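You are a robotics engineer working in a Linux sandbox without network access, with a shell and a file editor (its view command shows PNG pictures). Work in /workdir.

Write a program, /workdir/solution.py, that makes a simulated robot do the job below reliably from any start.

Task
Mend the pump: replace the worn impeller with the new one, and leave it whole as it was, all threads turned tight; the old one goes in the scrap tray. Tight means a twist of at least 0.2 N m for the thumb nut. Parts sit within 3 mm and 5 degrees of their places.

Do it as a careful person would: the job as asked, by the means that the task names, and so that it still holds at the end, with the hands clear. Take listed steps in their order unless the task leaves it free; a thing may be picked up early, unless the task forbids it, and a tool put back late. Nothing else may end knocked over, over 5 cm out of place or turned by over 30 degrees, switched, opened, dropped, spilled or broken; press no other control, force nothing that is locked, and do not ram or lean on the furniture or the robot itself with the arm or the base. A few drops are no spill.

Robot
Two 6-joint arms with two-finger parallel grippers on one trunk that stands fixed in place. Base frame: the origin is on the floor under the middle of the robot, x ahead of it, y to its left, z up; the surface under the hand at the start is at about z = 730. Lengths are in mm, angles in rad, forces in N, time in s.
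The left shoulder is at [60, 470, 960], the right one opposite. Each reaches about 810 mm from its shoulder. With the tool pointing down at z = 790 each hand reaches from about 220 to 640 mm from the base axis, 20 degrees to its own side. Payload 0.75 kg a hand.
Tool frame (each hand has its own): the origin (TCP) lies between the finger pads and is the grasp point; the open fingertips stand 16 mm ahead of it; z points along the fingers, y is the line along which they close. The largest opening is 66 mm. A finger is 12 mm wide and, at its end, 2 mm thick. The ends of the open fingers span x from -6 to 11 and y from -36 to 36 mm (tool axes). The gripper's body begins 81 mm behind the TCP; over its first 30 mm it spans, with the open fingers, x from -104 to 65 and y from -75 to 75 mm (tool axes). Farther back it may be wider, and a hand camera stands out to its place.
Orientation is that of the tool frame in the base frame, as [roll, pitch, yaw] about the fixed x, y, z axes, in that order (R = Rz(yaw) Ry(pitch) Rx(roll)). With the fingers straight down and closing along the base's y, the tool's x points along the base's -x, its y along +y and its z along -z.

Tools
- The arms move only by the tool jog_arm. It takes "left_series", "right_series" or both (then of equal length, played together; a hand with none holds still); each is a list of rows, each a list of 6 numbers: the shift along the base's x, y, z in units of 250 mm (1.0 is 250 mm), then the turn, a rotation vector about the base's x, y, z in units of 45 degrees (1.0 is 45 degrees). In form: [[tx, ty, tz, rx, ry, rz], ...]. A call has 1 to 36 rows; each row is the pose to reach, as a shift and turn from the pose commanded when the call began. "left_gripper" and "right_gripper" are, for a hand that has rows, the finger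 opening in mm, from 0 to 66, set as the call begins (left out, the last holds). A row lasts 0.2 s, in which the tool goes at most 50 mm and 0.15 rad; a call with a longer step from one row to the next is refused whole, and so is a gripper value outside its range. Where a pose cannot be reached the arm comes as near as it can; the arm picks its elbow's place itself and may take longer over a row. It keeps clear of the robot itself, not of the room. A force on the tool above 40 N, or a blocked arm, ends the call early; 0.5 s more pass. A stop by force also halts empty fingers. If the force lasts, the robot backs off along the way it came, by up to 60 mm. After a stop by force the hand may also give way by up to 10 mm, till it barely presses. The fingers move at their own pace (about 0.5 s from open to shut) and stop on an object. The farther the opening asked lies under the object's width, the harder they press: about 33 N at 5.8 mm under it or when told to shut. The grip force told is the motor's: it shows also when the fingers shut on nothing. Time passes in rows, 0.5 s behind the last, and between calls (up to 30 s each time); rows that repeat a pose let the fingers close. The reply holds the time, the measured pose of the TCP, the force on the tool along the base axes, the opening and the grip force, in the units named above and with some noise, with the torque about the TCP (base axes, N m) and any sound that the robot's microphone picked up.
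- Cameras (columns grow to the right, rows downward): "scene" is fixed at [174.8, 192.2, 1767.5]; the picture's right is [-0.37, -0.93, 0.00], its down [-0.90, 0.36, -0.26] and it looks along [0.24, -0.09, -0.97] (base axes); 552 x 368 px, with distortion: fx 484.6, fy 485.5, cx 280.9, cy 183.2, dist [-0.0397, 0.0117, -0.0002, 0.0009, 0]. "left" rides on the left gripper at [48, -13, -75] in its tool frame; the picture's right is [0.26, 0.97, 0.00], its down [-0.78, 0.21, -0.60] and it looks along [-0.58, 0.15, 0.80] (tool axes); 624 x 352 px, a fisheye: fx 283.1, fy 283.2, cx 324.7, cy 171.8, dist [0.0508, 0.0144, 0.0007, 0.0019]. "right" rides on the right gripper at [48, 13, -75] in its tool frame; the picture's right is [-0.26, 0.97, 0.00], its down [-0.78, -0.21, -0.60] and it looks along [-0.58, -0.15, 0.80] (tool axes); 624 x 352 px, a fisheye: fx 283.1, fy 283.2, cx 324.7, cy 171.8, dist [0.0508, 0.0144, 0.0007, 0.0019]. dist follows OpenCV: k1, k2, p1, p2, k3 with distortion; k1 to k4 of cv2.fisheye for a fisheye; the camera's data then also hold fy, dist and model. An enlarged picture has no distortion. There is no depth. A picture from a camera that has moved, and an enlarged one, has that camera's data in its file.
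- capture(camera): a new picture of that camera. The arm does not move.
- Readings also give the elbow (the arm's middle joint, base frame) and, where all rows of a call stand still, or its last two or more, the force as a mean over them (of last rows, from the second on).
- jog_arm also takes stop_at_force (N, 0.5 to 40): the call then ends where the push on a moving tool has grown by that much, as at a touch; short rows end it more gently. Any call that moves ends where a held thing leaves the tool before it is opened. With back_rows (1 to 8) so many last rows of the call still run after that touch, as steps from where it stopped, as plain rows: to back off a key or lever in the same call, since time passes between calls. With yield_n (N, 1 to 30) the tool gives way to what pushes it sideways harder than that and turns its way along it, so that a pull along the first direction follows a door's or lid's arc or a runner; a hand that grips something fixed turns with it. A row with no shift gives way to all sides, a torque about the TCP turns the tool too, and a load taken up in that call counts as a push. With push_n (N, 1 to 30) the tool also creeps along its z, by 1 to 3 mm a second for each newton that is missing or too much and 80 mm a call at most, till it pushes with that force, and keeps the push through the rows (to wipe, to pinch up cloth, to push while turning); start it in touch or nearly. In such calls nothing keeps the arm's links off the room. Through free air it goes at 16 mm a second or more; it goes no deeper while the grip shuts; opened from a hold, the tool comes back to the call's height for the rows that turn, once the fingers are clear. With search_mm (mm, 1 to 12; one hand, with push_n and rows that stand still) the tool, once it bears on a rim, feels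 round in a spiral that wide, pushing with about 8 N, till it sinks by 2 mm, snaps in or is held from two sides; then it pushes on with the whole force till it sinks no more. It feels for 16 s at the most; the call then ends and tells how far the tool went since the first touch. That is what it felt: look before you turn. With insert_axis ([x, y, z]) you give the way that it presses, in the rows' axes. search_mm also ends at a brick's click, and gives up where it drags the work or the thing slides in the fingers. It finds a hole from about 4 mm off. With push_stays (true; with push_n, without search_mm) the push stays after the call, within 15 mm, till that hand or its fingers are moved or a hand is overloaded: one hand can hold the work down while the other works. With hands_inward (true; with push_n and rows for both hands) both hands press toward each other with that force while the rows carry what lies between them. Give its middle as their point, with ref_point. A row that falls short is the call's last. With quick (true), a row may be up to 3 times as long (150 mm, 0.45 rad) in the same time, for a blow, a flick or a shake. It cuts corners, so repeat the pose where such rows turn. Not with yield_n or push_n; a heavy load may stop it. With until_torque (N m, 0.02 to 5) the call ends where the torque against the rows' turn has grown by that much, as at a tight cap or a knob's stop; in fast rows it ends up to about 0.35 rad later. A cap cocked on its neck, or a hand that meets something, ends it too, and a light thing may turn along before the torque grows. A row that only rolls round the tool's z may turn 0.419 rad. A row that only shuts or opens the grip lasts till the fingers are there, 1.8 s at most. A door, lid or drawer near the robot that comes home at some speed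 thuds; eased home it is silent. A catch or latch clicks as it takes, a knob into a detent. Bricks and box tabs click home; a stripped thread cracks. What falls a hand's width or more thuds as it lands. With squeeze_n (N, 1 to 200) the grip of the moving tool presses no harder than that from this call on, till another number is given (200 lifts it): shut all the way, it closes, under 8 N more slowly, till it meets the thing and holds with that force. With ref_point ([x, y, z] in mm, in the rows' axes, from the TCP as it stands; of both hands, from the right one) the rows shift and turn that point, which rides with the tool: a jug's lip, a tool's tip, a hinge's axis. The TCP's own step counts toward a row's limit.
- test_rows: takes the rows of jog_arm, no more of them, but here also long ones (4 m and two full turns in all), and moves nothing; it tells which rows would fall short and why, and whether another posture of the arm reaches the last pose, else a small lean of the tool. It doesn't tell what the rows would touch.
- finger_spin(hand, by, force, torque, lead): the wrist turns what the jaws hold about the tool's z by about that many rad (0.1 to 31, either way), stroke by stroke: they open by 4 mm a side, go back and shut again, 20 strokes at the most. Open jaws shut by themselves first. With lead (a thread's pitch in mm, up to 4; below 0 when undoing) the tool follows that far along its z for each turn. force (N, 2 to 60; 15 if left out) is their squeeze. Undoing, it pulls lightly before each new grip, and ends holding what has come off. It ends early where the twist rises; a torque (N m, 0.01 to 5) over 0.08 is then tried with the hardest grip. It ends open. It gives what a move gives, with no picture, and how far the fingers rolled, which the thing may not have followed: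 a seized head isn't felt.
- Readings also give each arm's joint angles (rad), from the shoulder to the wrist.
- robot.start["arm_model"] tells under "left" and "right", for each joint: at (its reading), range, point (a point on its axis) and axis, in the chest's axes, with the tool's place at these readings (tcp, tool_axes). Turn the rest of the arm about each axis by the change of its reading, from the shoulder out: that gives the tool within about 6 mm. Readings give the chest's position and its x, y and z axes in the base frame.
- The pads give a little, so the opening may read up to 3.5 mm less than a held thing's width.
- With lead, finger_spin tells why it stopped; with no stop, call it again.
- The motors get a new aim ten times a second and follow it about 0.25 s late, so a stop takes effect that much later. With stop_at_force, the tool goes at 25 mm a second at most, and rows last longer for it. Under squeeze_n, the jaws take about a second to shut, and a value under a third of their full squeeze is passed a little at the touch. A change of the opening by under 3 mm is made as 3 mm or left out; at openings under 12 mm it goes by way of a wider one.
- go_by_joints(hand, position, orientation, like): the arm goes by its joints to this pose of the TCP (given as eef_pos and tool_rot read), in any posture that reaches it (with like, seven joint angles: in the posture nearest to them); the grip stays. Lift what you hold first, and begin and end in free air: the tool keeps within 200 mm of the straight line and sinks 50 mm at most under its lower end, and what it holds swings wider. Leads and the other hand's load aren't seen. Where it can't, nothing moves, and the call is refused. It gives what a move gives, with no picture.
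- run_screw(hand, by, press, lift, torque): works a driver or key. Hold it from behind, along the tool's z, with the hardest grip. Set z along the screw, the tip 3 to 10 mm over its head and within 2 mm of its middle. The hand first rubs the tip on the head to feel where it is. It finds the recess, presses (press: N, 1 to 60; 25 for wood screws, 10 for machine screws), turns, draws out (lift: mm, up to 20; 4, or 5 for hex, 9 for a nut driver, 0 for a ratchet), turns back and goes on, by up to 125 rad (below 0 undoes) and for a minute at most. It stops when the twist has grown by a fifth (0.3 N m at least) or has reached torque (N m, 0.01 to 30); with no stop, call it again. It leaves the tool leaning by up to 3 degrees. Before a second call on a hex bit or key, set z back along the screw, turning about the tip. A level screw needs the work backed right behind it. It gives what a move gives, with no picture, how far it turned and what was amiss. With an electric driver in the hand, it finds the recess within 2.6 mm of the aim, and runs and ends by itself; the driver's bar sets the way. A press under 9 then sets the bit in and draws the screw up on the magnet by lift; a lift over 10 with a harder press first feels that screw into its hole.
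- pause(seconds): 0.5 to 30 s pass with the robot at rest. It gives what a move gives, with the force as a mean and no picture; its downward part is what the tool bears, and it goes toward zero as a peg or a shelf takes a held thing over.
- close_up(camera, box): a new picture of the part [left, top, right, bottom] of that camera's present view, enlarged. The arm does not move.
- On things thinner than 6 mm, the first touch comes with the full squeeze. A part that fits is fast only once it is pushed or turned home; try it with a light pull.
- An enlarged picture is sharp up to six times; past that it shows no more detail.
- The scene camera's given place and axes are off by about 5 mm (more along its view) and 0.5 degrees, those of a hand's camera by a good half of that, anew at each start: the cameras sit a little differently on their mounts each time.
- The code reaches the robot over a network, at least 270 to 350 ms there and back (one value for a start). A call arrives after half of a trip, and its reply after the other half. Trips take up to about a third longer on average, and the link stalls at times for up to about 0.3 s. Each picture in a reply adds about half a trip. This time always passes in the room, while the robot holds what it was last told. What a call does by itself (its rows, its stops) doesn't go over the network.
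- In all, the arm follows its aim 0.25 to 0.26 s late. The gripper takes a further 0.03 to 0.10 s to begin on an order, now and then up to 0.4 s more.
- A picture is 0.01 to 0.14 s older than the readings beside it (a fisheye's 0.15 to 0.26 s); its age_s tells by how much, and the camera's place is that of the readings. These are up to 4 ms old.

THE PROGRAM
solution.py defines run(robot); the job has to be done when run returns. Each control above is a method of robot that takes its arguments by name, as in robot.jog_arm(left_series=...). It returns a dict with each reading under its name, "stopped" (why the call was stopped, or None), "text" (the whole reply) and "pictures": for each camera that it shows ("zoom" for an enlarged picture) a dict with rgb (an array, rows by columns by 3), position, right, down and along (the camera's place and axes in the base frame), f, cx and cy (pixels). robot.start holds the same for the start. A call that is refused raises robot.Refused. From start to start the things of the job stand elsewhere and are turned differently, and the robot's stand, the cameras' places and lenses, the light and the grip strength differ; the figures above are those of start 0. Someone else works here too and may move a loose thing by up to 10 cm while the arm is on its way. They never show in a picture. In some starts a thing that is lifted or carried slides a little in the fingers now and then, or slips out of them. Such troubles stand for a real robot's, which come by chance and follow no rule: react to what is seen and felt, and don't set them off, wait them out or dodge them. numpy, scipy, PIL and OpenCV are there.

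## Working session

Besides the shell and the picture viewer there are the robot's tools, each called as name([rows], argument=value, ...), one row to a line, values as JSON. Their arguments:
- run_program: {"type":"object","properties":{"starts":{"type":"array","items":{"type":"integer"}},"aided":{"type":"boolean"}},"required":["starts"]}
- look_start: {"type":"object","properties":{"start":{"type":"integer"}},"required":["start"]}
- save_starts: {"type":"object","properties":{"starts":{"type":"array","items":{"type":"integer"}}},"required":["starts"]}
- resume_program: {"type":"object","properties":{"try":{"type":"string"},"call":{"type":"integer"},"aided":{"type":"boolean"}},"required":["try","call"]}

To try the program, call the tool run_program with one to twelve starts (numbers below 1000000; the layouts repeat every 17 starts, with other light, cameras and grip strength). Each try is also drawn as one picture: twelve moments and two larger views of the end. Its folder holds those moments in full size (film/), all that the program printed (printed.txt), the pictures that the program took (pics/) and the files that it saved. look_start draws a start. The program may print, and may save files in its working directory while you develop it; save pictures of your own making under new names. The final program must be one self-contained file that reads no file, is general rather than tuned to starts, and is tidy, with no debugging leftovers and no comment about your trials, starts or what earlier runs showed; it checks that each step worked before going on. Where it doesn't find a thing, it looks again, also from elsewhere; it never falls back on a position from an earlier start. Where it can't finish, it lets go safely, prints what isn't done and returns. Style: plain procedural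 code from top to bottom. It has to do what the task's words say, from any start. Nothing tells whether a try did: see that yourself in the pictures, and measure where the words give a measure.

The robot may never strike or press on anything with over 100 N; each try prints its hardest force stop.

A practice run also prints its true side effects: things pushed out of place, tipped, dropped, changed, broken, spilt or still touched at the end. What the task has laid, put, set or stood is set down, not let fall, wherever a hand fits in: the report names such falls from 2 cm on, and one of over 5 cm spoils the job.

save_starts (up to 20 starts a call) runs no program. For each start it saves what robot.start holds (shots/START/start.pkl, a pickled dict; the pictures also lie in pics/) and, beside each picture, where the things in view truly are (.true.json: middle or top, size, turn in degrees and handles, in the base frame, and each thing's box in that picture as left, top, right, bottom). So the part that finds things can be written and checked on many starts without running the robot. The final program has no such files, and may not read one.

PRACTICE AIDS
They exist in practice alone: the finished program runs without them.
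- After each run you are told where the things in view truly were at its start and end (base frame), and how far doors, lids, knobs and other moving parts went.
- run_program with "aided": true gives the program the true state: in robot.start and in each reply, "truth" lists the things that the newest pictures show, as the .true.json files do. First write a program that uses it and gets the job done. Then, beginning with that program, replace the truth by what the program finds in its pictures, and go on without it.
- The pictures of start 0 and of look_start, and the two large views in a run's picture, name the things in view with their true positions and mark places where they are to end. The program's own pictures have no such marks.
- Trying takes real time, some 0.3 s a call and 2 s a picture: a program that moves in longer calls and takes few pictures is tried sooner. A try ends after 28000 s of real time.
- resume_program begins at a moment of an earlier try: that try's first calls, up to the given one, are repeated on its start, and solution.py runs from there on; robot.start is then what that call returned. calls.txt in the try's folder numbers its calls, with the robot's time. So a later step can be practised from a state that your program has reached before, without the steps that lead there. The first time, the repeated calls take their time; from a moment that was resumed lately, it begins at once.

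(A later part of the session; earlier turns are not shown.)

```bash
cd /workdir; cat src/p3*.py src/p4*.py
```

```text
# ---------------------------------------------------------------- the things of the job

WOOD, GREEN, BRASS, GREY = (205, 175, 125), (45, 85, 68), (215, 160, 45), (180, 178, 180)
DARK, STEEL, MESH, RED = (55, 53, 55), (225, 222, 218), (150, 148, 142), (165, 40, 38)
BROWN, SHADED_BRASS, BLUE = (105, 68, 45), (120, 88, 28), (88, 108, 135)
DULL_STEEL, SHADED_STEEL = (135, 130, 130), (95, 93, 93)
TABLE_TOP, BOARD_TOP = 730.0, 742.0
BOARD_ENDS = np.array([(-180, 140), (-400, 400)])
STUD_SPACING = 66.0
STUD_TOP = 120.0
SHAFT_TOP = 108.0
NUT_TIGHT, NUT_FREE = 108.0, 114.0
LEAFLET = [(165 + 0.35 * z, y, z) for y in range(-260, 261, 40) for z in range(0, 261, 20)]


def make_thing(name, solids, radius, face, headings=1, shiny=False):
    """A thing's origin is the middle of its foot, and face the height of what shows most from above.

    headings says at how many turns, within half a circle, it has to be looked for.
    """
    return Record(name=name, solids=solids, radius=radius, face=face, headings=headings, shiny=shiny,
                  pose=None, seat=None, seated=False, heavy=False)


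def make_part(thing, seat, entry, width, pinch, seated=True, heavy=False):
    """A part of the pump: its foot meets its guide at the height entry; it is gripped at the height pinch."""
    return altered(thing, seat=make_pose(seat), seated=seated, entry=entry, width=width, pinch=pinch, heavy=heavy)


def has_ears(thing):
    return thing.seat is not None and thing.headings > 1


def is_small(thing):
    return thing.radius < 30


def is_overturned(part):
    return tilt_of(part.pose) > (0.5 if is_small(part) else 2.0)


def is_on_back(part):
    return is_overturned(part) and not is_small(part)


def middle_of(part):
    return carried(part.pose, part.face / 2 * UP)


def make_pump():
    solids = [box((-59.6, 59.6), (-79.5, 79.5), (0, 8.3), GREEN), tube(50, 8, 75, GREEN, edges=False),
              tube(55.8, 74, 98, GREEN, 46.2), tube(46.2, 74, 76, SHADED_STEEL, edges=False),
              tube(4, 76, SHAFT_TOP - 0.8, DULL_STEEL, edges=False, shade=0.9),
              tube(3.2, SHAFT_TOP - 0.1, SHAFT_TOP, STEEL),
              box((-68, -30), (-27, 27), (18, 62)), box((30, 82), (-44, -16), (74, 102)),
              box((55, 65), (-245, -235), (0, 16))]
    for side in (1, -1):
        solids += [box((-12, 12), (side * 50, side * 78), (84, 98), GREEN, False),
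                   tube(3, 98, STUD_TOP - 0.8, DULL_STEEL, at=(0, side * STUD_SPACING), shade=0.9),
                   tube(2.1, STUD_TOP - 0.1, STUD_TOP, STEEL, at=(0, side * STUD_SPACING))]
        for end in (1, -1):
            solids += [tube(4.7, 8.3, 11.8, STEEL, at=(end * 48, side * 68)),
                       box((end * 43, end * 68), (side * 80.5, side * 88), (0, 12)),
                       box((end * 60.5, end * 68), (side * 62, side * 88), (0, 12))]
    return make_thing("pump", solids, 75, 110, 8)


def make_impeller(name, colour, seated):
    solids = [tube(40, 0, 3, colour, 4.5), tube(10, 5, 22, colour, 4.5)]
    return make_part(make_thing(name, solids, 44, 5), (0, 0, 78), SHAFT_TOP, 20, 18.5, seated, heavy=True)


def make_cap():
    solids = [tube(9.05, 0, 12, STEEL), tube(7, 13.9, 14, STEEL)]
    return make_part(make_thing("hub cap", solids, 12, 12, shiny=True), (0, 0, 100), SHAFT_TOP, 18, 8)


def make_cover():
    solids = [tube(55.9, 0, 5.8, GREY, 15.1), tube(21.8, 5.8, 24, GREY, 15.1)]
    for side in (1, -1):
        solids += [box((-10.9, 10.9), (side * 53, side * 77.8), (0, 5.8), GREY)]
    return make_part(make_thing("cover", solids, 62, 6, 12), (0, 0, 98), STUD_TOP, 44, 16, heavy=True)


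def make_strainer():
    solids = [tube(26.9, 4, 32.7, DARK), tube(25.6, 4, 34, DARK, edges=False),
              box((-10.9, 10.9), (-77.8, 77.8), (0, 4), DARK)]
    for spot in [(0, 0), *circle(7, 6, np.radians(30)), *circle(13.5, 12), *circle(20, 18, np.radians(10))]:
        solids.append(tube(2.04, 34, 34.1, MESH, at=spot))
    return make_part(make_thing("strainer", solids, 58, 20, 12), (0, 0, 104), STUD_TOP, 54, 20)


def make_nut(name, side):
    solids = [tube(12.75, 6.6, 15.5, BRASS, shade=0.9), tube(7, 0, 6.6, BRASS, shade=0.9),
              tube(3.4, 15.5, 16, SHADED_BRASS), tube(3.4, -0.1, 0, SHADED_BRASS)]
    return make_part(make_thing(name, solids, 15, 16), (0, side * STUD_SPACING, NUT_TIGHT), STUD_TOP, 26, 11.5)


def make_tray():
    solids = [box((-58, 58), (-53, 53), (0, 4), RED, False)]
    for side in (1, -1):
        for x, y in (((-57, 57), (side * 56, side * 60)), ((side * 61, side * 65), (-52, 52))):
            solids += [box(x, y, (23, 25), RED), box(np.multiply(x, 0.95), np.multiply(y, 0.95), (0, 23), RED)]
    for solid in solids:
        solid.shade = 0.9
    return make_thing("scrap tray", solids, 75, 20, 8)


def make_fingers(width):
    solids = []
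    for side in (1, -1):
        corners = [(-4, -1, 18), (11, -1, 18), (-4, 4, 18), (11, 4, 18), (-32, 4, -70), (28, 4, -70),
                   (-32, 36, -50), (28, 36, -50), (-32, 50, -80), (40, 50, -80), (40, 50, -45)]
        solids.append(hull([(x, side * (width / 2 + y), z) for x, y, z in corners]))
    return make_thing("fingers", solids, 0, 0)


def finger_edges(view, fingers, others):
    """The outline of the wide open fingers, which stand dark against what is behind them."""
    lines = [((9.1, 35.86, 14), (17.1, 53.06, -26), 14), ((-1.8, 33.15, 14), (-17.25, 37.45, -29), 14),
             ((7.15, 33, 16), (0.45, 33, 16), 8)]
    rows = np.vstack([line_points(np.multiply(start, side), np.multiply(end, side), count)
                      for side in ((1, 1, 1), (1, -1, 1)) for start, end, count in lines])
    inside = np.c_[np.full(len(rows), 3), 37 * np.sign(rows[:, 1]), np.zeros(len(rows))]
    pixels, ahead, inside = (project(view, carried(fingers.pose, points))
                             for points in (rows[:, :3], rows[:, :3] + 0.1 * rows[:, 3:], inside))
    normals = unit(ahead - pixels) @ [[0, -1], [1, 0]]
    normals *= np.sign(((pixels - inside) * normals).sum(1))[:, None]
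    return Record(points=rows[:, :3], normals=normals, steps=np.tile([1.0, 0, 0], (len(rows), 1)))


def make_plane(height, colour):
    return Record(solids=[box((-2000, 2000), (-2000, 2000), (-1, 0), colour, False)], pose=upright(height * UP))


def make_ground(pump_pose):
    """The table and the board round the pump; while the pump's place is unknown, board everywhere."""
    wide, low = (-2000, 2000), TABLE_TOP - BOARD_TOP
    if pump_pose is None:
        return make_plane(TABLE_TOP, WOOD)
    return Record(solids=[box(wide, wide, (low - 1, low), BLUE, False), box(*BOARD_ENDS, (low, 0), WOOD, False)],
                  pose=pump_pose)


def make_leaflet(pump_pose):
    """The space in which the leaflet leans behind the board."""
    return Record(solids=[hull([*LEAFLET, *np.add(LEAFLET, (200, 0, 0))])], pose=pump_pose)


def ground_level(bench, thing, position):
    """The height at which the thing would stand at this position."""
    if bench.pump.pose is None or thing.name == "pump":
        return BOARD_TOP
    place = carried(inverse(bench.pump.pose), position)[:2]
    return TABLE_TOP if length(place - np.clip(place, *BOARD_ENDS.T)) > 0.7 * thing.radius else BOARD_TOP


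def make_bench(robot):
    """The arms and all things of the job, as they are before it."""
    bench = Record(robot=robot, left=make_arm(robot, "left"), right=make_arm(robot, "right"), ground=make_ground(None),
                   pump=make_pump(), tray=make_tray(), cap=make_cap(), cover=make_cover(), strainer=make_strainer(),
                   worn=make_impeller("worn impeller", BROWN, True), new=make_impeller("new impeller", BRASS, False),
                   nuts=[make_nut("right thumb nut", -1), make_nut("left thumb nut", 1)])
    bench.arm, bench.missing = bench.left, None
    bench.parts = [bench.worn, bench.new, bench.cap, bench.cover, bench.strainer, *bench.nuts]
    return bench


def shifted_solid(solid, offset):
    moved = altered(solid, low=solid.low + offset[2], high=solid.high + offset[2])
    if solid.planes is None:
        moved.at = solid.at + offset[:2]
    else:
        moved.corners = solid.corners + offset[:2]
        moved.planes = np.c_[solid.planes[:, :3], solid.planes[:, 3] - solid.planes[:, :3] @ offset]
    return moved


def assembly(bench, but=None):
    """The pump with the parts that now sit on it, as one thing."""
    solids = bench.pump.solids + [shifted_solid(solid, part.seat[:3, 3]) for part in bench.parts
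                                  if part.seated and part is not but for solid in part.solids]
    return altered(bench.pump, solids=solids)


def others(bench, thing):
    """All things with a known place but this one."""
    loose = [other for other in [bench.tray, *bench.parts] if not other.seated]
    whole = [] if thing.name == "pump" else [assembly(bench, thing)]
    return [other for other in whole + loose if other.pose is not None and other.name != thing.name]


def put_pump(bench, pose):
    bench.pump.pose, bench.ground = pose, make_ground(pose)
    for part in bench.parts:
        if part.seated:
            part.pose = pose @ part.seat


def top_points(thing):
    """Points round the top of each of the thing's solids."""
    rows = []
    for solid in thing.solids:
        if solid.planes is None:
            ring = solid.at + circle(solid.radius, 2 + int(solid.radius / 2))
        else:
            ring = np.linspace(solid.corners, np.roll(solid.corners, 1, 0), 8, endpoint=False).reshape(-1, 2)
        rows.append(np.c_[ring, np.full(len(ring), solid.high)])
    return carried(thing.pose, np.vstack(rows))


# ---------------------------------------------------------------- pictures

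TONE_MIX = np.array([[0.33, 0.33, 0.33], [0.9, 0, -0.9], [-0.75, 1.5, -0.75]])


def tone(colours):
    """Brightness and two hues, on a scale on which differences hardly depend on the light."""
    return np.log(colours + 20.0) @ TONE_MIX.T


def given_pose(picture):
    left, _, right = np.linalg.svd(np.array([picture["right"], picture["down"], picture["along"]]).T)
    return make_pose(picture["position"], left @ right)


def make_view(picture, pose, hiding=()):
    """A picture with its lens, the camera's pose and the things known to stand in the way."""
    grain = 1 if picture.get("model") else 2
    image = cv2.GaussianBlur(picture["rgb"].astype(np.float32), (0, 0), 0.7 * grain)
    return Record(image=image, grain=grain, pose=pose, hiding=list(hiding), model=picture.get("model"),
                  focal=np.array([picture["f"], picture.get("fy", picture["f"])]),
                  middle=np.array([picture["cx"], picture["cy"]]), lens=np.array(picture.get("dist", [0.0] * 5)))


def project(view, points):
    local = carried(inverse(view.pose), points)
    if view.model == "fisheye":
        angle = np.arctan2(length(local[..., :2]), local[..., 2])
        flat = unit(local[..., :2]) * (angle * np.polyval([*view.lens[::-1], 1], angle ** 2))[..., None]
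    else:
        flat = local[..., :2] / np.maximum(local[..., 2:], 1.0)
        square = np.minimum((flat ** 2).sum(-1, keepdims=True), 1.0)
        flat = flat * (1 + square * (view.lens[0] + square * view.lens[1]))
    return flat * view.focal + view.middle


def in_picture(view, pixels, margin=4):
    return ((pixels > margin) & (pixels < np.array(view.image.shape[1::-1]) - 1 - margin)).all(-1)


def sample(image, pixels):
    return cv2.remap(image, pixels.astype(np.float32), None, cv2.INTER_LINEAR, borderMode=cv2.BORDER_REPLICATE)


def visible_edges(view, thing, others):
    """The thing's edge points that should show, each with its normal in the picture and its step in tone."""
    eye = view.pose[:3, 3]
    rows = outline(thing.solids, carried(inverse(thing.pose), eye))
    points, directions = carried(thing.pose, rows[:, :3]), rows[:, 3:] @ thing.pose[:3, :3].T
    pixels = project(view, points)
    normals = unit(project(view, points + 0.1 * directions) - pixels) @ [[0, -1], [1, 0]]
    aside = unit(np.cross(points - eye, directions))
    aside *= np.sign(((project(view, points + 0.1 * aside) - pixels) * normals).sum(1))[:, None]
    aside *= (1.5 * view.grain / view.focal[0] * length(points - eye))[:, None]
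    rays = unit(np.vstack([points, points - aside, points + aside]) - eye)
    distance, colours = cast([thing, *others, *view.hiding], eye, rays)
    _, before, after = np.split(tone(colours), 3)
    keep = (in_picture(view, pixels) & (distance[:len(points)] > length(points - eye) - 3)
            & (length(np.cross(unit(points - eye), directions)) > 0.2))
    if not thing.shiny:
        keep &= length(after - before) > 0.3
    steps = np.nan_to_num(after - before) * (not thing.shiny)
    return Record(points=rows[keep, :3], normals=normals[keep], steps=steps[keep])


def likeness(seen, expected):
    """From 0 to 1: how well steps in tone agree with the expected ones. Where zero is expected, any step does."""
    along = np.clip((seen * unit(expected)).sum(-1), 0, None)
    agreement = along ** 2 / (length(seen) + 1e-6) / (0.5 * length(expected) + 1e-6)
    return np.tanh(np.where(length(expected) > 0, agreement, length(seen) / 0.15))


def match_edges(view, pixels, edges, reach):
    """For each edge point the likeliest edge in the picture along its normal, and the trust in it."""
    offsets = np.arange(-reach - 2, reach + 2.01, 0.5)
    profile = sample(view.image, pixels[:, None] + view.grain * offsets[:, None] * edges.normals[:, None])
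    tones = tone(profile)
    slope = length(profile[:, 4:-2] - profile[:, 2:-4])
    before, here, after = slope[:, :-2], slope[:, 1:-1], slope[:, 2:]
    offsets = offsets[4:-4]
    score = (likeness(tones[:, 7:-1] - tones[:, 1:-7], edges.steps[:, None])
             * ((here >= before) & (here > after)) * np.exp(-0.5 * (offsets / reach) ** 2))
    fine = offsets + 0.25 * np.clip((before - after) / np.minimum(before - 2 * here + after, -1e-6), -1, 1)
    best = np.arange(len(pixels)), score.argmax(1)
    return pixels + view.grain * fine[best][:, None] * edges.normals, np.where(score[best] > 0.15, score[best], 0)


def best_shift(view, pixels, edges, reach):
    """The shift of the whole outline in the picture at which it fits best."""
    span = view.grain * np.arange(-reach, reach + 0.01, 1.5)
    shifts = np.stack(np.meshgrid(span, span), -1).reshape(-1, 2)
    few = slice(None, None, len(pixels) // 300 + 1)
    before, after = (tone(sample(view.image, (pixels + side * view.grain * edges.normals)[few, None] + shifts))
                     for side in (-2, 2))
    return shifts[likeness(after - before, edges.steps[few, None]).mean(0).argmax()]


def best_heading(view, thing, others):
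    """The thing's pose, turned about its own axis to where most of its edges are found."""
    def merit(pose):
        edges = visible_edges(view, altered(thing, pose=pose), others)
        if len(edges.points) < 12:
            return -np.inf
        return (match_edges(view, project(view, carried(pose, edges.points)), edges, 2)[1] - 0.3).sum()

    return max((thing.pose @ upright([0, 0, 0], turn) for turn in 0.035 * np.arange(-45, 45)), key=merit)


def fit(view, thing, others, spread, reach=12, find_edges=visible_edges):
    """Fits the thing's pose to the view; spread says how far each of its six numbers may be off.

    Gives the pose, its covariance, and the count and share of the expected edge points that were found.
    """
    change, prior = np.zeros(6), np.diag(np.array(spread, float) ** -2)
    trial = altered(thing)
    for stage, window in enumerate((6, 4, 2.5, 2) if reach else (3, 2)):
        edges = find_edges(view, trial, others)
        if len(edges.points) < 12:
            return Record(pose=thing.pose, share=0.0, count=0, expected=0)
        pixels = project(view, carried(trial.pose, edges.points))
        if reach and stage == 0:
            pixels += best_shift(view, pixels, edges, reach)
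        targets, trust = match_edges(view, pixels, edges, window)

        def misses(guess):
            shown = project(view, carried(nudged(thing.pose, guess), edges.points))
            return ((shown - targets) * edges.normals).sum(1) / view.grain

        for step in range(8):
            miss = misses(change)
            slopes = np.array([(misses(change + probe) - miss) / probe.max()
                               for probe in np.diag([0.01] * 3 + [1e-4] * 3)])
            scale = max(0.5, 2 * (window + reach * (stage == 0)) * 0.55 ** step)
            weighted = slopes * trust / (1 + (miss / scale) ** 2) ** 2
            information = weighted @ slopes.T + prior
            change = change - np.linalg.solve(information, weighted @ miss + prior @ change)
        trial.pose = nudged(thing.pose, change)
    play = 0.6 * view.focal[0] / view.grain / length(carried(trial.pose, edges.points) - view.pose[:3, 3])
    found = (trust > 0) & (np.abs(misses(change)) < np.clip(play, 1, 1.6))
    return Record(pose=trial.pose, covariance=np.linalg.inv(information), share=found.mean(), count=found.sum(),
                  expected=len(found))


def look_alikes(view, thing, ground, radius, headings):
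    """Poses within radius of the thing's own where the view has its colours, the likeliest first."""
    eye, centre = view.pose[:3, 3], thing.pose[:3, 3]
    cell, half = thing.radius / 14, 19
    tile = min(radius, 0.2 * length(eye - centre))
    span = half + int(tile / cell) + 1
    steps = np.arange(-span, span + 1) * cell
    grid = np.stack([*np.meshgrid(steps, steps), np.full((len(steps),) * 2, thing.face)], -1)
    inner = slice(span - half, span + half + 1)
    image = cv2.GaussianBlur(view.image, (0, 0), 0.4 * cell * view.focal[0] / length(eye - centre))
    count = int(np.ceil((radius - tile) / (2 * tile)))
    found = []
    for index in np.ndindex(2 * count + 1, 2 * count + 1):
        middle = centre + 2 * tile * np.array([index[0] - count, index[1] - count, 0])
        pixels, rays = project(view, middle + grid), unit(middle + grid - eye)
        shown = in_picture(view, pixels, 0)
        shown &= np.isinf(cast(view.hiding, eye, rays.reshape(-1, 3))[0]).reshape(shown.shape)
        if shown.sum() < 600:
            continue
        real = tone(sample(image, pixels)).astype(np.float32)
        real[~shown] = np.median(real[shown], 0)
        for heading in headings:
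            trial = altered(thing, pose=upright(middle, heading))
            model = tone(cast([trial, ground], eye, rays[inner, inner].reshape(-1, 3))[1])
            model = np.nan_to_num(model - np.nanmean(model, 0)).astype(np.float32)
            model = cv2.GaussianBlur(model.reshape(2 * half + 1, -1, 3), (0, 0), 0.7)
            contrast = cv2.matchTemplate(real, model, cv2.TM_CCOEFF) / ((model ** 2).sum() + 1e-6)
            score = cv2.matchTemplate(real, model, cv2.TM_CCOEFF_NORMED) * np.clip(2 * contrast, 0, 1)
            row, column = np.unravel_index(score.argmax(), score.shape)
            found.append((score.max(), upright(middle + [steps[column + half], steps[row + half], 0], heading)))
    return [pose for score, pose in sorted(found, key=lambda item: -item[0]) if score > 0.3]
```

```bash
cd /workdir; cat src/p5*.py
```

```text
# ---------------------------------------------------------------- arms

JOINTS = [0, 1, 3, 4, 5, 6]
WRIST_TO_TCP = 200.0
EASY_REACH, EASY_LADEN_REACH = 590.0, 566.0
FULL_REACH, FULL_LADEN_REACH = 598.0, 580.0


def read_pose(reply, side):
    roll, pitch, yaw = reply[side + "_tool_rot"]
    return make_pose(reply[side + "_eef_pos"], rotation([0, 0, yaw]) @ rotation([0, pitch, 0]) @ rotation([roll, 0, 0]))


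def make_arm(robot, side):
    """An arm's model and state. offsets, shift and mount are what calibration finds."""
    model, sign = robot.start["arm_model"][side], 1 if side == "left" else -1
    chest = np.array(robot.start["chest position"])
    left, _, right = np.linalg.svd(np.array(model["tool_axes"]).T)
    tool, camera = read_pose(robot.start, side), given_pose(robot.start["pictures"][side])
    mount = make_pose([48.2, -12.7 * sign, -74.6], tool[:3, :3].T @ camera[:3, :3])
    arm = Record(robot=robot, side=side, sign=sign, zero=np.array(model["at"])[JOINTS],
                 points=np.array(model["point"])[JOINTS] + chest, axes=unit(np.array(model["axis"])[JOINTS]),
                 home=make_pose(model["tcp"] + chest, left @ right), given_mount=mount, mount=mount,
                 camera_shift=camera[:3, 3] - (tool @ mount)[:3, 3], offsets=np.zeros(6), shift=np.zeros(3),
                 trim=np.zeros(6), lens=robot.start["pictures"][side], calibrated=False, held=None, grasp=None,
                 heard="")
    take_readings(arm, robot.start)
    arm.aim = arm.joints
    return arm


def forward(arm, joints):
    """The tool's pose at these joint angles, and its change with each of them."""
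    pose, axes, points = np.eye(4), [], []
    for axis, point, angle in zip(arm.axes, arm.points, joints - arm.zero):
        axes.append(pose[:3, :3] @ axis)
        points.append(carried(pose, point))
        turn = rotation(axis * angle)
        pose = pose @ make_pose(point - turn @ point, turn)
    pose = pose @ arm.home
    return pose, np.c_[np.cross(axes, pose[:3, 3] - points), axes].T


def backward(arm, pose, joints):
    """The joint angles near the given ones that bring the tool nearest to the pose."""
    weights = np.array([1, 1, 1, 200, 200, 200])
    for _ in range(40):
        reached, slopes = forward(arm, joints)
        slopes = slopes * weights[:, None]
        step = np.linalg.solve(slopes.T @ slopes + np.eye(6), slopes.T @ (difference(pose, reached) * weights))
        joints = joints + step * min(1.0, 0.3 / (np.abs(step).max() + 1e-12))
        if np.abs(step).max() < 1e-5:
            break
    return joints


def tool_pose(arm, joints=None):
    """Where the tool truly is at these joint readings, or at the present ones."""
    return make_pose(arm.shift) @ forward(arm, (arm.joints if joints is None else joints) + arm.offsets)[0]


def bearing(arm, position):
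    away = position - arm.points[1] - arm.shift
    return np.arctan2(away[1], away[0])


def joints_for(arm, pose, near=None):
    """The joint readings at which the tool truly has the pose: near the given ones, or with the forearm upright."""
    if near is None:
        outward = bearing(arm, pose[:3, 3])
        roll = wrapped(np.arctan2(-pose[1, 0], -pose[0, 0]) - outward)
        near = joints_for(arm, pose, np.array([-arm.sign * outward, 0.4, 1.2, 0, 1.5, arm.sign * roll]))
        if np.cos(near[3]) < 0:
            near[3:] = near[3] + np.pi, -near[4], near[5] + np.pi
        near = wrapped(near)
    return backward(arm, make_pose(-arm.shift) @ pose, near + arm.offsets) - arm.offsets


def hand_pose(position, heading, lean=0.0):
    """The tool pointing down, with the camera looking along heading and the fingers leant that way."""
    return make_pose(position, rotation(heading * UP) @ rotation([0, -lean, 0]) @ np.diag([-1.0, 1, -1]))


def needed_lean(arm, pose, reach):
    """How far the tool has to lean outward about its TCP for the wrist to be within reach."""
    for lean in np.arange(0, 0.7, 0.005):
        if length(carried(leant(arm, pose, lean), -WRIST_TO_TCP * UP) - arm.shift - arm.points[1]) <= reach:
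            break
    return lean


def leant(arm, pose, lean):
    outward = bearing(arm, pose[:3, 3])
    return nudged(pose, lean * np.array([0, 0, 0, np.sin(outward), -np.cos(outward), 0]))


def take_readings(arm, reply):
    side = arm.side
    arm.joints = backward(arm, read_pose(reply, side), np.array(reply[side + "_joint angles"])[JOINTS])
    arm.force, arm.torque = np.array(reply[side + "_ft_force"]), np.array(reply[side + "_torque"])
    arm.width, arm.squeeze = reply[side + "_grip_width"], reply[side + "_grip_force"]
    arm.heard += reply.get("heard") or ""
    if arm.held:
        arm.held.pose = tool_pose(arm) @ arm.grasp


def holds(arm, part):
    return abs(arm.width + 1.0 - part.width) < 3 and arm.squeeze > 10


def is_laden(arm):
    return arm.held is not None and arm.held.heavy


def lead(arm, joints, way=0.0):
    """How far the aim has to lie from the joints to bear their sag and to move them the given way."""
    reach = length((forward(arm, joints)[0][:3, 3] - arm.points[1])[:2])
    sag = np.array([0, -0.051 * reach, -6.5, 0, 0, 0]) + is_laden(arm) * np.array([0, -0.009 * reach, -2, 0, 0, 0])
    friction = np.array([2.3, 8 + 0.027 * reach, 5.5, 2.3, 4.5, 2.5])
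    return arm.trim + (sag + way * friction) / 1000


def anchor(arm):
    """Sets the robot's aim to a known pose, at which the arm stays where it is."""
    arm.aim = arm.joints + lead(arm, arm.joints)
    pose = forward(arm, arm.aim)[0]
    angles = [np.arctan2(pose[2, 1], pose[2, 2]), -np.arcsin(pose[2, 0]), np.arctan2(pose[1, 0], pose[0, 0])]
    try:
        take_readings(arm, arm.robot.go_by_joints(hand=arm.side, position=pose[:3, 3].tolist(),
                                                  orientation=[float(angle) for angle in angles]))
    except arm.robot.Refused:
        arm.aim = arm.joints


def send(arm, changes, aim, opening=None, **options):
    """One call whose rows are these changes of pose, and which ends at the aim. Tells if a torque stopped it."""
    options[arm.side + "_series"] = (np.array(changes) / ([250] * 3 + [np.pi / 4] * 3)).tolist()
    if opening is not None:
        options[arm.side + "_gripper"] = float(np.clip(opening, 0, 66))
    reply = arm.robot.jog_arm(**options)
    take_readings(arm, reply)
    arm.aim = aim
    stop = reply["stopped"] or ("out of reach" if "out of reach" in reply["text"] else "")
    if stop:
        anchor(arm)
    if arm.held and not holds(arm, arm.held):
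        raise RuntimeError("the %s slipped out of the fingers" % arm.held.name)
    if stop and "torque grew" not in stop:
        raise RuntimeError("the %s arm fell short: %s" % (arm.side, stop))
    return bool(stop)


def play(arm, aims, opening=None):
    start, changes, turn = forward(arm, arm.aim)[0], [], np.zeros(3)
    for aim in aims:
        change = difference(forward(arm, aim)[0], start)
        turn = min((change[3:], change[3:] - 2 * np.pi * unit(change[3:])), key=lambda way: length(way - turn))
        changes.append(np.r_[change[:3], turn])
    send(arm, changes, aims[-1], opening)


def follow(arm, path, opening=None):
    """Moves through joint readings, leading each joint by its sag and friction. Tells which way each last went.

    The shoulder of an outstretched arm has little strength to spare, so it is raised only slowly.
    """
    aims, passed, way = [], arm.joints, np.zeros(6)
    for joints in path:
        moving = np.abs(joints - passed) > 0.0004
        way, passed = np.where(moving, np.sign(joints - passed), way), np.where(moving, joints, passed)
        aims.append(joints + lead(arm, joints, way))
    aims += [aims[-1], passed + lead(arm, passed)]
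    rows = [arm.aim]
    for aim in aims:
        step = difference(forward(arm, aim)[0], forward(arm, rows[-1])[0])
        strain = (rows[-1][1] - aim[1]) / 0.02 if aim[2] < 1.0 else 0
        count = int(max(length(step[:3]) / 48, length(step[3:]) / 0.145, strain))
        rows += list(np.linspace(rows[-1], aim, count + 2)[1:])
    for first in range(1, len(rows), 30):
        play(arm, rows[first:first + 30], opening)
    return way


def straight_path(arm, goal, step):
    """Joint readings that take the tool along a straight line to the goal, easing off at the end."""
    start, end = tool_pose(arm)[:3, 3], joints_for(arm, goal)
    turned = np.abs(end - arm.joints)
    rows = max(length(goal[:3, 3] - start) / step, (turned[0] + turned[3] + turned[5]) / 0.13, turned.max() / 0.1)
    rows = int(np.ceil(rows + 1e-6))
    shares = np.arange(1, rows + 1) / rows
    if rows > 1 and step > 10:
        shares = np.r_[0.4 / rows, shares[:-1], 1 - 0.3 / rows, 1]
    path = []
    for share in shares:
        joints = arm.joints + share * (end - arm.joints)
        pose = make_pose(start + share * (goal[:3, 3] - start), tool_pose(arm, joints)[:3, :3])
        path.append(joints_for(arm, pose, joints))
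    return path


def move(arm, goal, step=35.0, opening=None, free=True):
    """Moves the tool straight to the goal by step mm a row. In free air what it misses by trims the aim."""
    lean = needed_lean(arm, goal, FULL_LADEN_REACH if is_laden(arm) else FULL_REACH)
    path = straight_path(arm, leant(arm, goal, lean), step)
    way = follow(arm, path, opening)
    if free:
        arm.trim += 0.2 * np.abs(way) * np.clip(path[-1] - arm.joints, -0.01, 0.01)


def settle(arm, goal, tolerance=0.6):
    """Brings the tool exactly to a goal close by, sparing the shoulder, whose friction is the largest."""
    weights, costs = np.array([1, 1, 0.6, 60, 60, 60]), np.diag([5.0, 200, 20, 5, 5, 5])
    for _ in range(4):
        miss = difference(goal, tool_pose(arm))
        if length(miss[:2]) < tolerance and abs(miss[2]) < 2 * tolerance and length(miss[3:]) < 0.012:
            return
        slopes = forward(arm, arm.joints + arm.offsets)[1] * weights[:, None]
        step = np.linalg.solve(slopes.T @ slopes + costs ** 2, slopes.T @ (miss * weights))
        if abs(step[1]) < 0.0015:
            slopes[:, 1] = 0
            step = np.linalg.solve(slopes.T @ slopes + costs ** 2, slopes.T @ (miss * weights))
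        target = arm.joints + step
        way = follow(arm, [target])
        arm.trim += 0.2 * np.abs(way) * np.clip(target - arm.joints, -0.004, 0.004)


def set_fingers(arm, opening, rows=3):
    send(arm, np.zeros((rows, 6)), arm.aim, opening)


def roll(arm, end, opening=None, step=0.41, **options):
    """Sets the fingers, waits for them, and turns the last joint alone to the angle end, by step a row."""
    angle = end - arm.aim[5]
    axis = forward(arm, arm.aim)[1][3:, 5]
    shares = np.r_[np.zeros(0 if opening is None else 3), np.linspace(0, 1, int(abs(angle) / step) + 2)[1:]]
    return send(arm, np.outer(shares, np.r_[0, 0, 0, angle * axis]), np.r_[arm.aim[:5], end], opening, **options)
```

```bash
cd /workdir; cat src/p6*.py
```

```text
# ---------------------------------------------------------------- looking and calibrating

FREE = (40, 40, 40, 0.2, 0.2, 0.2)
STANDING = (20, 20, 0.7, 0.002, 0.002, 0.1)
HALF_HIDDEN = (2, 2, 0.7, 0.002, 0.002, 0.02)
FROM_AFAR = (20, 20, 5, 0.005, 0.005, 0.2)
TIPPED = (20, 20, 8, 0.3, 0.3, 0.2)
IN_HAND = (1.5, 1.5, 1.5, 0.01, 0.01, 0.03)
SLID = (5, 5, 5, 0.12, 0.12, 0.1)
TRAVEL_HEIGHT = BOARD_TOP + 182


def hand_view(arm, picture):
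    """The view of a picture of the arm's camera; its given place also tells the joints' newest readings."""
    tool = make_pose(-arm.camera_shift) @ given_pose(picture) @ inverse(arm.given_mount)
    arm.joints = backward(arm, tool, arm.joints)
    fingers = make_fingers(arm.width)
    fingers.pose = tool_pose(arm)
    if arm.held:
        arm.held.pose = fingers.pose @ arm.grasp
    return make_view(picture, fingers.pose @ arm.mount, [fingers])


def look(arm):
    return hand_view(arm, arm.robot.capture(camera=arm.side)["pictures"][arm.side])


def enlarge(robot, camera, view, thing):
    """An enlarged picture of the thing and of what is round it."""
    middle = carried(thing.pose, thing.face * UP)
    limits = np.array(view.image.shape[1::-1])
    half = view.focal[0] * (1.3 * thing.radius + 28) / length(middle - view.pose[:3, 3])
    size = int(np.clip(2 * half, 70, limits.min()))
    corner = np.clip(project(view, middle) - size / 2, 0, limits - size).astype(int).tolist()
    return robot.close_up(camera=camera, box=corner + [edge + size for edge in corner])["pictures"]["zoom"]


def look_closely(arm, thing):
    if not is_small(thing):
        return look(arm)
    lens = make_view(arm.lens, tool_pose(arm) @ arm.mount)
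    return hand_view(arm, enlarge(arm.robot, arm.side, lens, thing))


def scene_view(picture):
    return make_view(picture, given_pose(picture))


def best_fit(view, bench, thing, poses, spread, enough=0.7):
    """The best of the fits that begin at these poses. The round body of a part with ears fits at any heading."""
    best, known = Record(pose=thing.pose, share=0.0, count=0, expected=0), [bench.ground, *others(bench, thing)]
    for pose in poses:
        result = fit(view, altered(thing, pose=pose), known, spread)
        if result.share > best.share and (is_small(thing) or abs(result.pose[2, 2]) > 0.7):
            best = result
        if best.share > enough:
            break
    if has_ears(thing) and spread[5] >= 0.1 and best.share > 0.3:
        turned = altered(thing, pose=best_heading(view, altered(thing, pose=best.pose), known))
        best = max(best, fit(view, turned, known, spread), key=lambda result: 3 * result.count - result.expected)
    return best


def is_found(thing, result):
    enough = 0.75 if thing.shiny else 0.4 if thing.name == "pump" else 0.5
    return result.share > enough and result.count > 25


def fallen_poses(part):
    """How a part may lie at its place: tipped any way or, if it is small, on its head or side."""
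    tilts = [(0, 0), *circle(0.25, 4), *circle(0.6, 6)]
    if is_small(part):
        tilts = [(np.pi, 0), *tilts, *circle(np.pi / 2, 10), *circle(2.7, 5)]
    standing = upright(middle_of(part), heading_of(part.pose))
    return [nudged(standing, [0, 0, 0, *tilt, 0]) @ make_pose(-part.face / 2 * UP) for tilt in tilts]


def on_its_back(bench, part):
    """The pose of the part when it lies upside down on the ground at its place."""
    height = ground_level(bench, part, part.pose[:3, 3]) + max(solid.high for solid in part.solids)
    return make_pose([*part.pose[:2, 3], height], rotation([np.pi, 0, 0]))


def identify(view, bench, thing, spread):
    """Fits a thing that stands about at its pose or, if it is a part, one that has fallen there."""
    turns = (0, 0.13, -0.13, np.pi / 2) if thing.headings > 1 and spread is FROM_AFAR else (0,)
    poses = [thing.pose @ upright([0, 0, 0], turn) for turn in turns]
    result = best_fit(view, bench, thing, poses, TIPPED if tilt_of(thing.pose) > 0.01 else spread)
    enough, gain = (0.88, 0.06) if is_small(thing) else (0.66, 0.12)
    if thing.seat is not None and result.share < enough:
        fallen = best_fit(view, bench, thing, fallen_poses(thing), TIPPED, enough + 0.04)
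        if not is_small(thing):
            turned = best_fit(view, bench, thing, [on_its_back(bench, thing)], STANDING)
            fallen = max(fallen, turned, key=lambda result: result.share)
        if fallen.share > result.share + gain:
            return fallen
    return result


def note_pose(bench, thing, pose):
    """Notes where the thing is. If it is nearly upright it stands, at the nearer of its two like headings."""
    if tilt_of(pose) < 0.06:
        last = 0.0 if thing.pose is None else heading_of(thing.pose)
        pose = upright(pose[:3, 3], last + wrapped(2 * (heading_of(pose) - last)) / 2)
    if thing.name == "pump":
        put_pump(bench, pose)
    else:
        thing.pose = pose


def sight(arm, bench, thing):
    """Fits the thing, or the pump if it sits on that, where it is thought to be. Tells whether it is there."""
    thing = assembly(bench) if thing.seated or thing is bench.pump else thing
    result = identify(look_closely(arm, thing), bench, thing, HALF_HIDDEN if arm.held else STANDING)
    if arm.held and result.count < 70:
        return result.expected < 40 or result.share > 0.3
    if is_found(thing, result):
        note_pose(bench, thing, result.pose)
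    return is_found(thing, result)


def guesses(bench, thing, view, centre, radius):
    """Poses within radius of centre at which the view shows the thing's like.

    The leaflet with its drawings is left out, and so is what is known to stand on the board or table.
    Higher up, the thing is seen against the dark pump.
    """
    on_ground = centre[2] == BOARD_TOP
    if on_ground:
        known, colours = [other for other in others(bench, thing) if other is not bench.tray], [WOOD, BLUE]
    else:
        known, colours = [nut for nut in bench.nuts if nut is not thing], [GREEN]
    if bench.pump.pose is not None:
        known.append(make_leaflet(bench.pump.pose))
    headings = np.arange(thing.headings) * np.pi / thing.headings
    trial, view = altered(thing, pose=upright(centre)), altered(view, hiding=view.hiding + known)
    for colour in colours:
        for pose in look_alikes(view, trial, make_plane(centre[2], colour), radius, headings)[:3]:
            level = ground_level(bench, thing, pose[:3, 3]) if on_ground else centre[2]
            ray = pose[:3, 3] - view.pose[:3, 3]
            yield nudged(pose, [*ray * (level - centre[2]) / ray[2], 0, 0, 0])


def spot(bench, thing, poses, closer_view):
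    """Makes sure in a closer view of each pose whether the thing is there. Gives its pose, or None."""
    for pose in poses:
        trial = altered(thing, pose=pose)
        result = identify(closer_view(trial), bench, trial, FROM_AFAR)
        if is_found(thing, result) and result.count > min(1.25 * thing.radius, 70):
            return result.pose


def spot_from_afar(bench, thing):
    view = scene_view(bench.robot.capture(camera="scene")["pictures"]["scene"])
    pose = spot(bench, thing, guesses(bench, thing, view, np.array([430, 50, BOARD_TOP]), 420),
                lambda trial: scene_view(enlarge(bench.robot, "scene", view, trial)))
    if pose is not None:
        note_pose(bench, thing, upright([*pose[:2, 3], ground_level(bench, thing, pose[:3, 3])], heading_of(pose)))
    return pose is not None


def spot_from_hand(arm, bench, thing, place, turn):
    """Looks for the thing round the place, from above and from the side given by turn. A part may lie on the pump."""
    def poses():
        near_pump = thing.seat is not None and length(place - bench.pump.pose[:2, 3]) < 200
        if near_pump:
            yield bench.pump.pose @ thing.seat
        yield from guesses(bench, thing, view, np.r_[place, BOARD_TOP], 150)
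        if near_pump:
            for height in (thing.entry, thing.entry - 11, thing.seat[2, 3], 8, 85, 135):
                yield from guesses(bench, thing, view, carried(bench.pump.pose, height * UP), 90)

    heading = bearing(arm, np.r_[place, 0]) + turn
    lift(arm)
    move(arm, hand_pose([*(place - circle(60, 1, heading)[0]), TRAVEL_HEIGHT + 40], heading),
         opening=None if arm.held else 66)
    view = look(arm)
    pose = spot(bench, thing, poses(), lambda trial: look_closely(arm, trial) if is_small(thing) else view)
    if pose is not None:
        note_pose(bench, thing, pose)
    return pose is not None


def search(bench, thing):
    """Looks for a thing round its last place, then with the scene camera, then with each hand all over the table."""
    thing = assembly(bench) if thing.seated or thing is bench.pump else thing
    if thing.pose is not None:
        if any(spot_from_hand(bench.arm, bench, thing, thing.pose[:2, 3], turn) for turn in (0, 1.0, -1.0)):
            return
    rest(bench.arm)
    if spot_from_afar(bench, thing):
        return
    swing_arms(bench, 1.0)
    found = spot_from_afar(bench, thing)
    swing_arms(bench, -1.0)
    if found:
        return
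    for arm in (bench.left, bench.right):
        found = any(spot_from_hand(arm, bench, thing, np.array([x, arm.sign * y]), 0)
                    for x, y in [(380, 470), (520, 420), (520, 230), (360, 230), (380, 60)])
        rest(arm)
        if found:
            return
    raise RuntimeError("the %s is not to be found" % thing.name)


def lift(arm):
    """Takes the hand straight up to where it clears everything."""
    here = tool_pose(arm)
    if here[2, 3] < TRAVEL_HEIGHT - 8:
        move(arm, raised(here, TRAVEL_HEIGHT - here[2, 3]), 25)


def rest(arm):
    """Takes the hand up and aside, out of the way of the other arm and of the scene camera."""
    pose = hand_pose(arm.points[1] + [270, arm.sign * 130, 50], arm.sign * 0.45)
    if length(difference(pose, tool_pose(arm))) > 30:
        lift(arm)
        move(arm, pose, 45)


def swing_arms(bench, angle):
    """Turns both resting arms outward about their first joints."""
    for arm in (bench.left, bench.right):
        follow(arm, np.linspace(arm.joints, arm.joints - [angle, 0, 0, 0, 0, 0], 12)[1:])


def solve_calibration(arm, bench, sightings, mount, mount_spread):
    """Finds the joints' offsets, the arm's shift and the camera's mount that explain the sightings of the pump."""
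    spread = np.r_[np.full(6, 0.05), np.full(3, 15.0), mount_spread]

    def misses(guess):
        arm.offsets, arm.shift, arm.mount = guess[:6], guess[6:9], nudged(mount, guess[9:])
        rows = [guess / spread]
        for joints, seen, covariance in sightings:
            noise = np.linalg.cholesky(covariance + np.diag([0.2] * 3 + [0.0015] * 3) ** 2)
            miss = difference(tool_pose(arm, joints) @ arm.mount @ seen, bench.pump.pose)
            rows.append(np.linalg.solve(noise, miss))
        return np.concatenate(rows)

    misses(least_squares(misses, np.zeros(15), x_scale=spread, loss="soft_l1", f_scale=2.0).x)


def sight_pump(view, bench):
    """Fits the pump to a view whose direction may still be off by several degrees."""
    whole, eye = assembly(bench), view.pose[:3, 3]
    result = best_fit(view, bench, whole, [whole.pose], FREE)
    if result.share > 0.7:
        return result
    poses = [whole.pose]
    for pose in look_alikes(view, whole, bench.ground, 60, heading_of(whole.pose) + np.array([0, 0.08, -0.08]))[:4]:
        expected, seen = (unit(place[:3, 3] + whole.face * UP - eye) for place in (whole.pose, pose))
        swing = make_pose(eye, rotation(np.cross(expected, seen))) @ make_pose(-eye)
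        poses += [swing @ make_pose(whole.pose[:3, 3], pose[:3, :3]), pose]
    return best_fit(view, bench, whole, poses, FREE)


def stations(arm, bench):
    """Hand poses from which the camera sees the pump in several different ways."""
    centre = bench.pump.pose[:3, 3]
    outward = bearing(arm, centre)
    beyond = length((centre - arm.points[1])[:2]) - 600
    poses = []
    for back, height, turn, lean in [(90, 250, 0, 0.1), (40, 200, 1.3, 0), (40, 200, -1.3, 0), (140, 190, 0, 0.4),
                                     (50, 190, 0.5, 0), (60, 220, -0.5, 0), (100, 230, 0.8, 0.2)]:
        if beyond > 0:
            back, turn, lean = back + beyond, 0.4 * turn, lean + 0.1 + beyond / 500
        pose = hand_pose(centre + [*circle(-back, 1, outward)[0], height], outward + turn)
        poses.append(leant(arm, pose, lean))
    return poses


def calibrate(arm, bench):
    """Looks at the pump from several poses, and at the fingers, to learn where the hand truly is."""
    sightings, brightest = [], 0
    for pose in stations(arm, bench):
        move(arm, pose, opening=66)
        view = look(arm)
        brightest = np.maximum(brightest, view.image)
        result = sight_pump(view, bench)
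        if result.share > 0.55 and result.count > 100:
            sightings.append((arm.joints, inverse(view.pose) @ result.pose, result.covariance))
            solve_calibration(arm, bench, sightings, arm.given_mount, [2.5] * 3 + [0.005] * 3)
        if len(sightings) == 4:
            break
    view.image, view.pose = brightest, arm.given_mount
    fingers = max((fit(view, Record(pose=make_pose(depth * UP)), [], [4] * 3 + [0.005] * 3, 20, finger_edges)
                   for depth in (0, -3, 3, -6, 6)), key=lambda result: result.share)
    if len(sightings) < 2 or fingers.share < 0.75:
        bench.missing = bench.pump
        raise RuntimeError("the %s hand's camera could not be calibrated" % arm.side)
    solve_calibration(arm, bench, sightings, inverse(fingers.pose) @ arm.given_mount, [0.25] * 3 + [0.003] * 3)
    arm.calibrated = True


def take_over(bench, arm):
    """Gets the other arm out of the way, and this one ready."""
    rest(bench.right if arm is bench.left else bench.left)
    bench.arm = arm
    if not arm.calibrated:
        calibrate(arm, bench)
```

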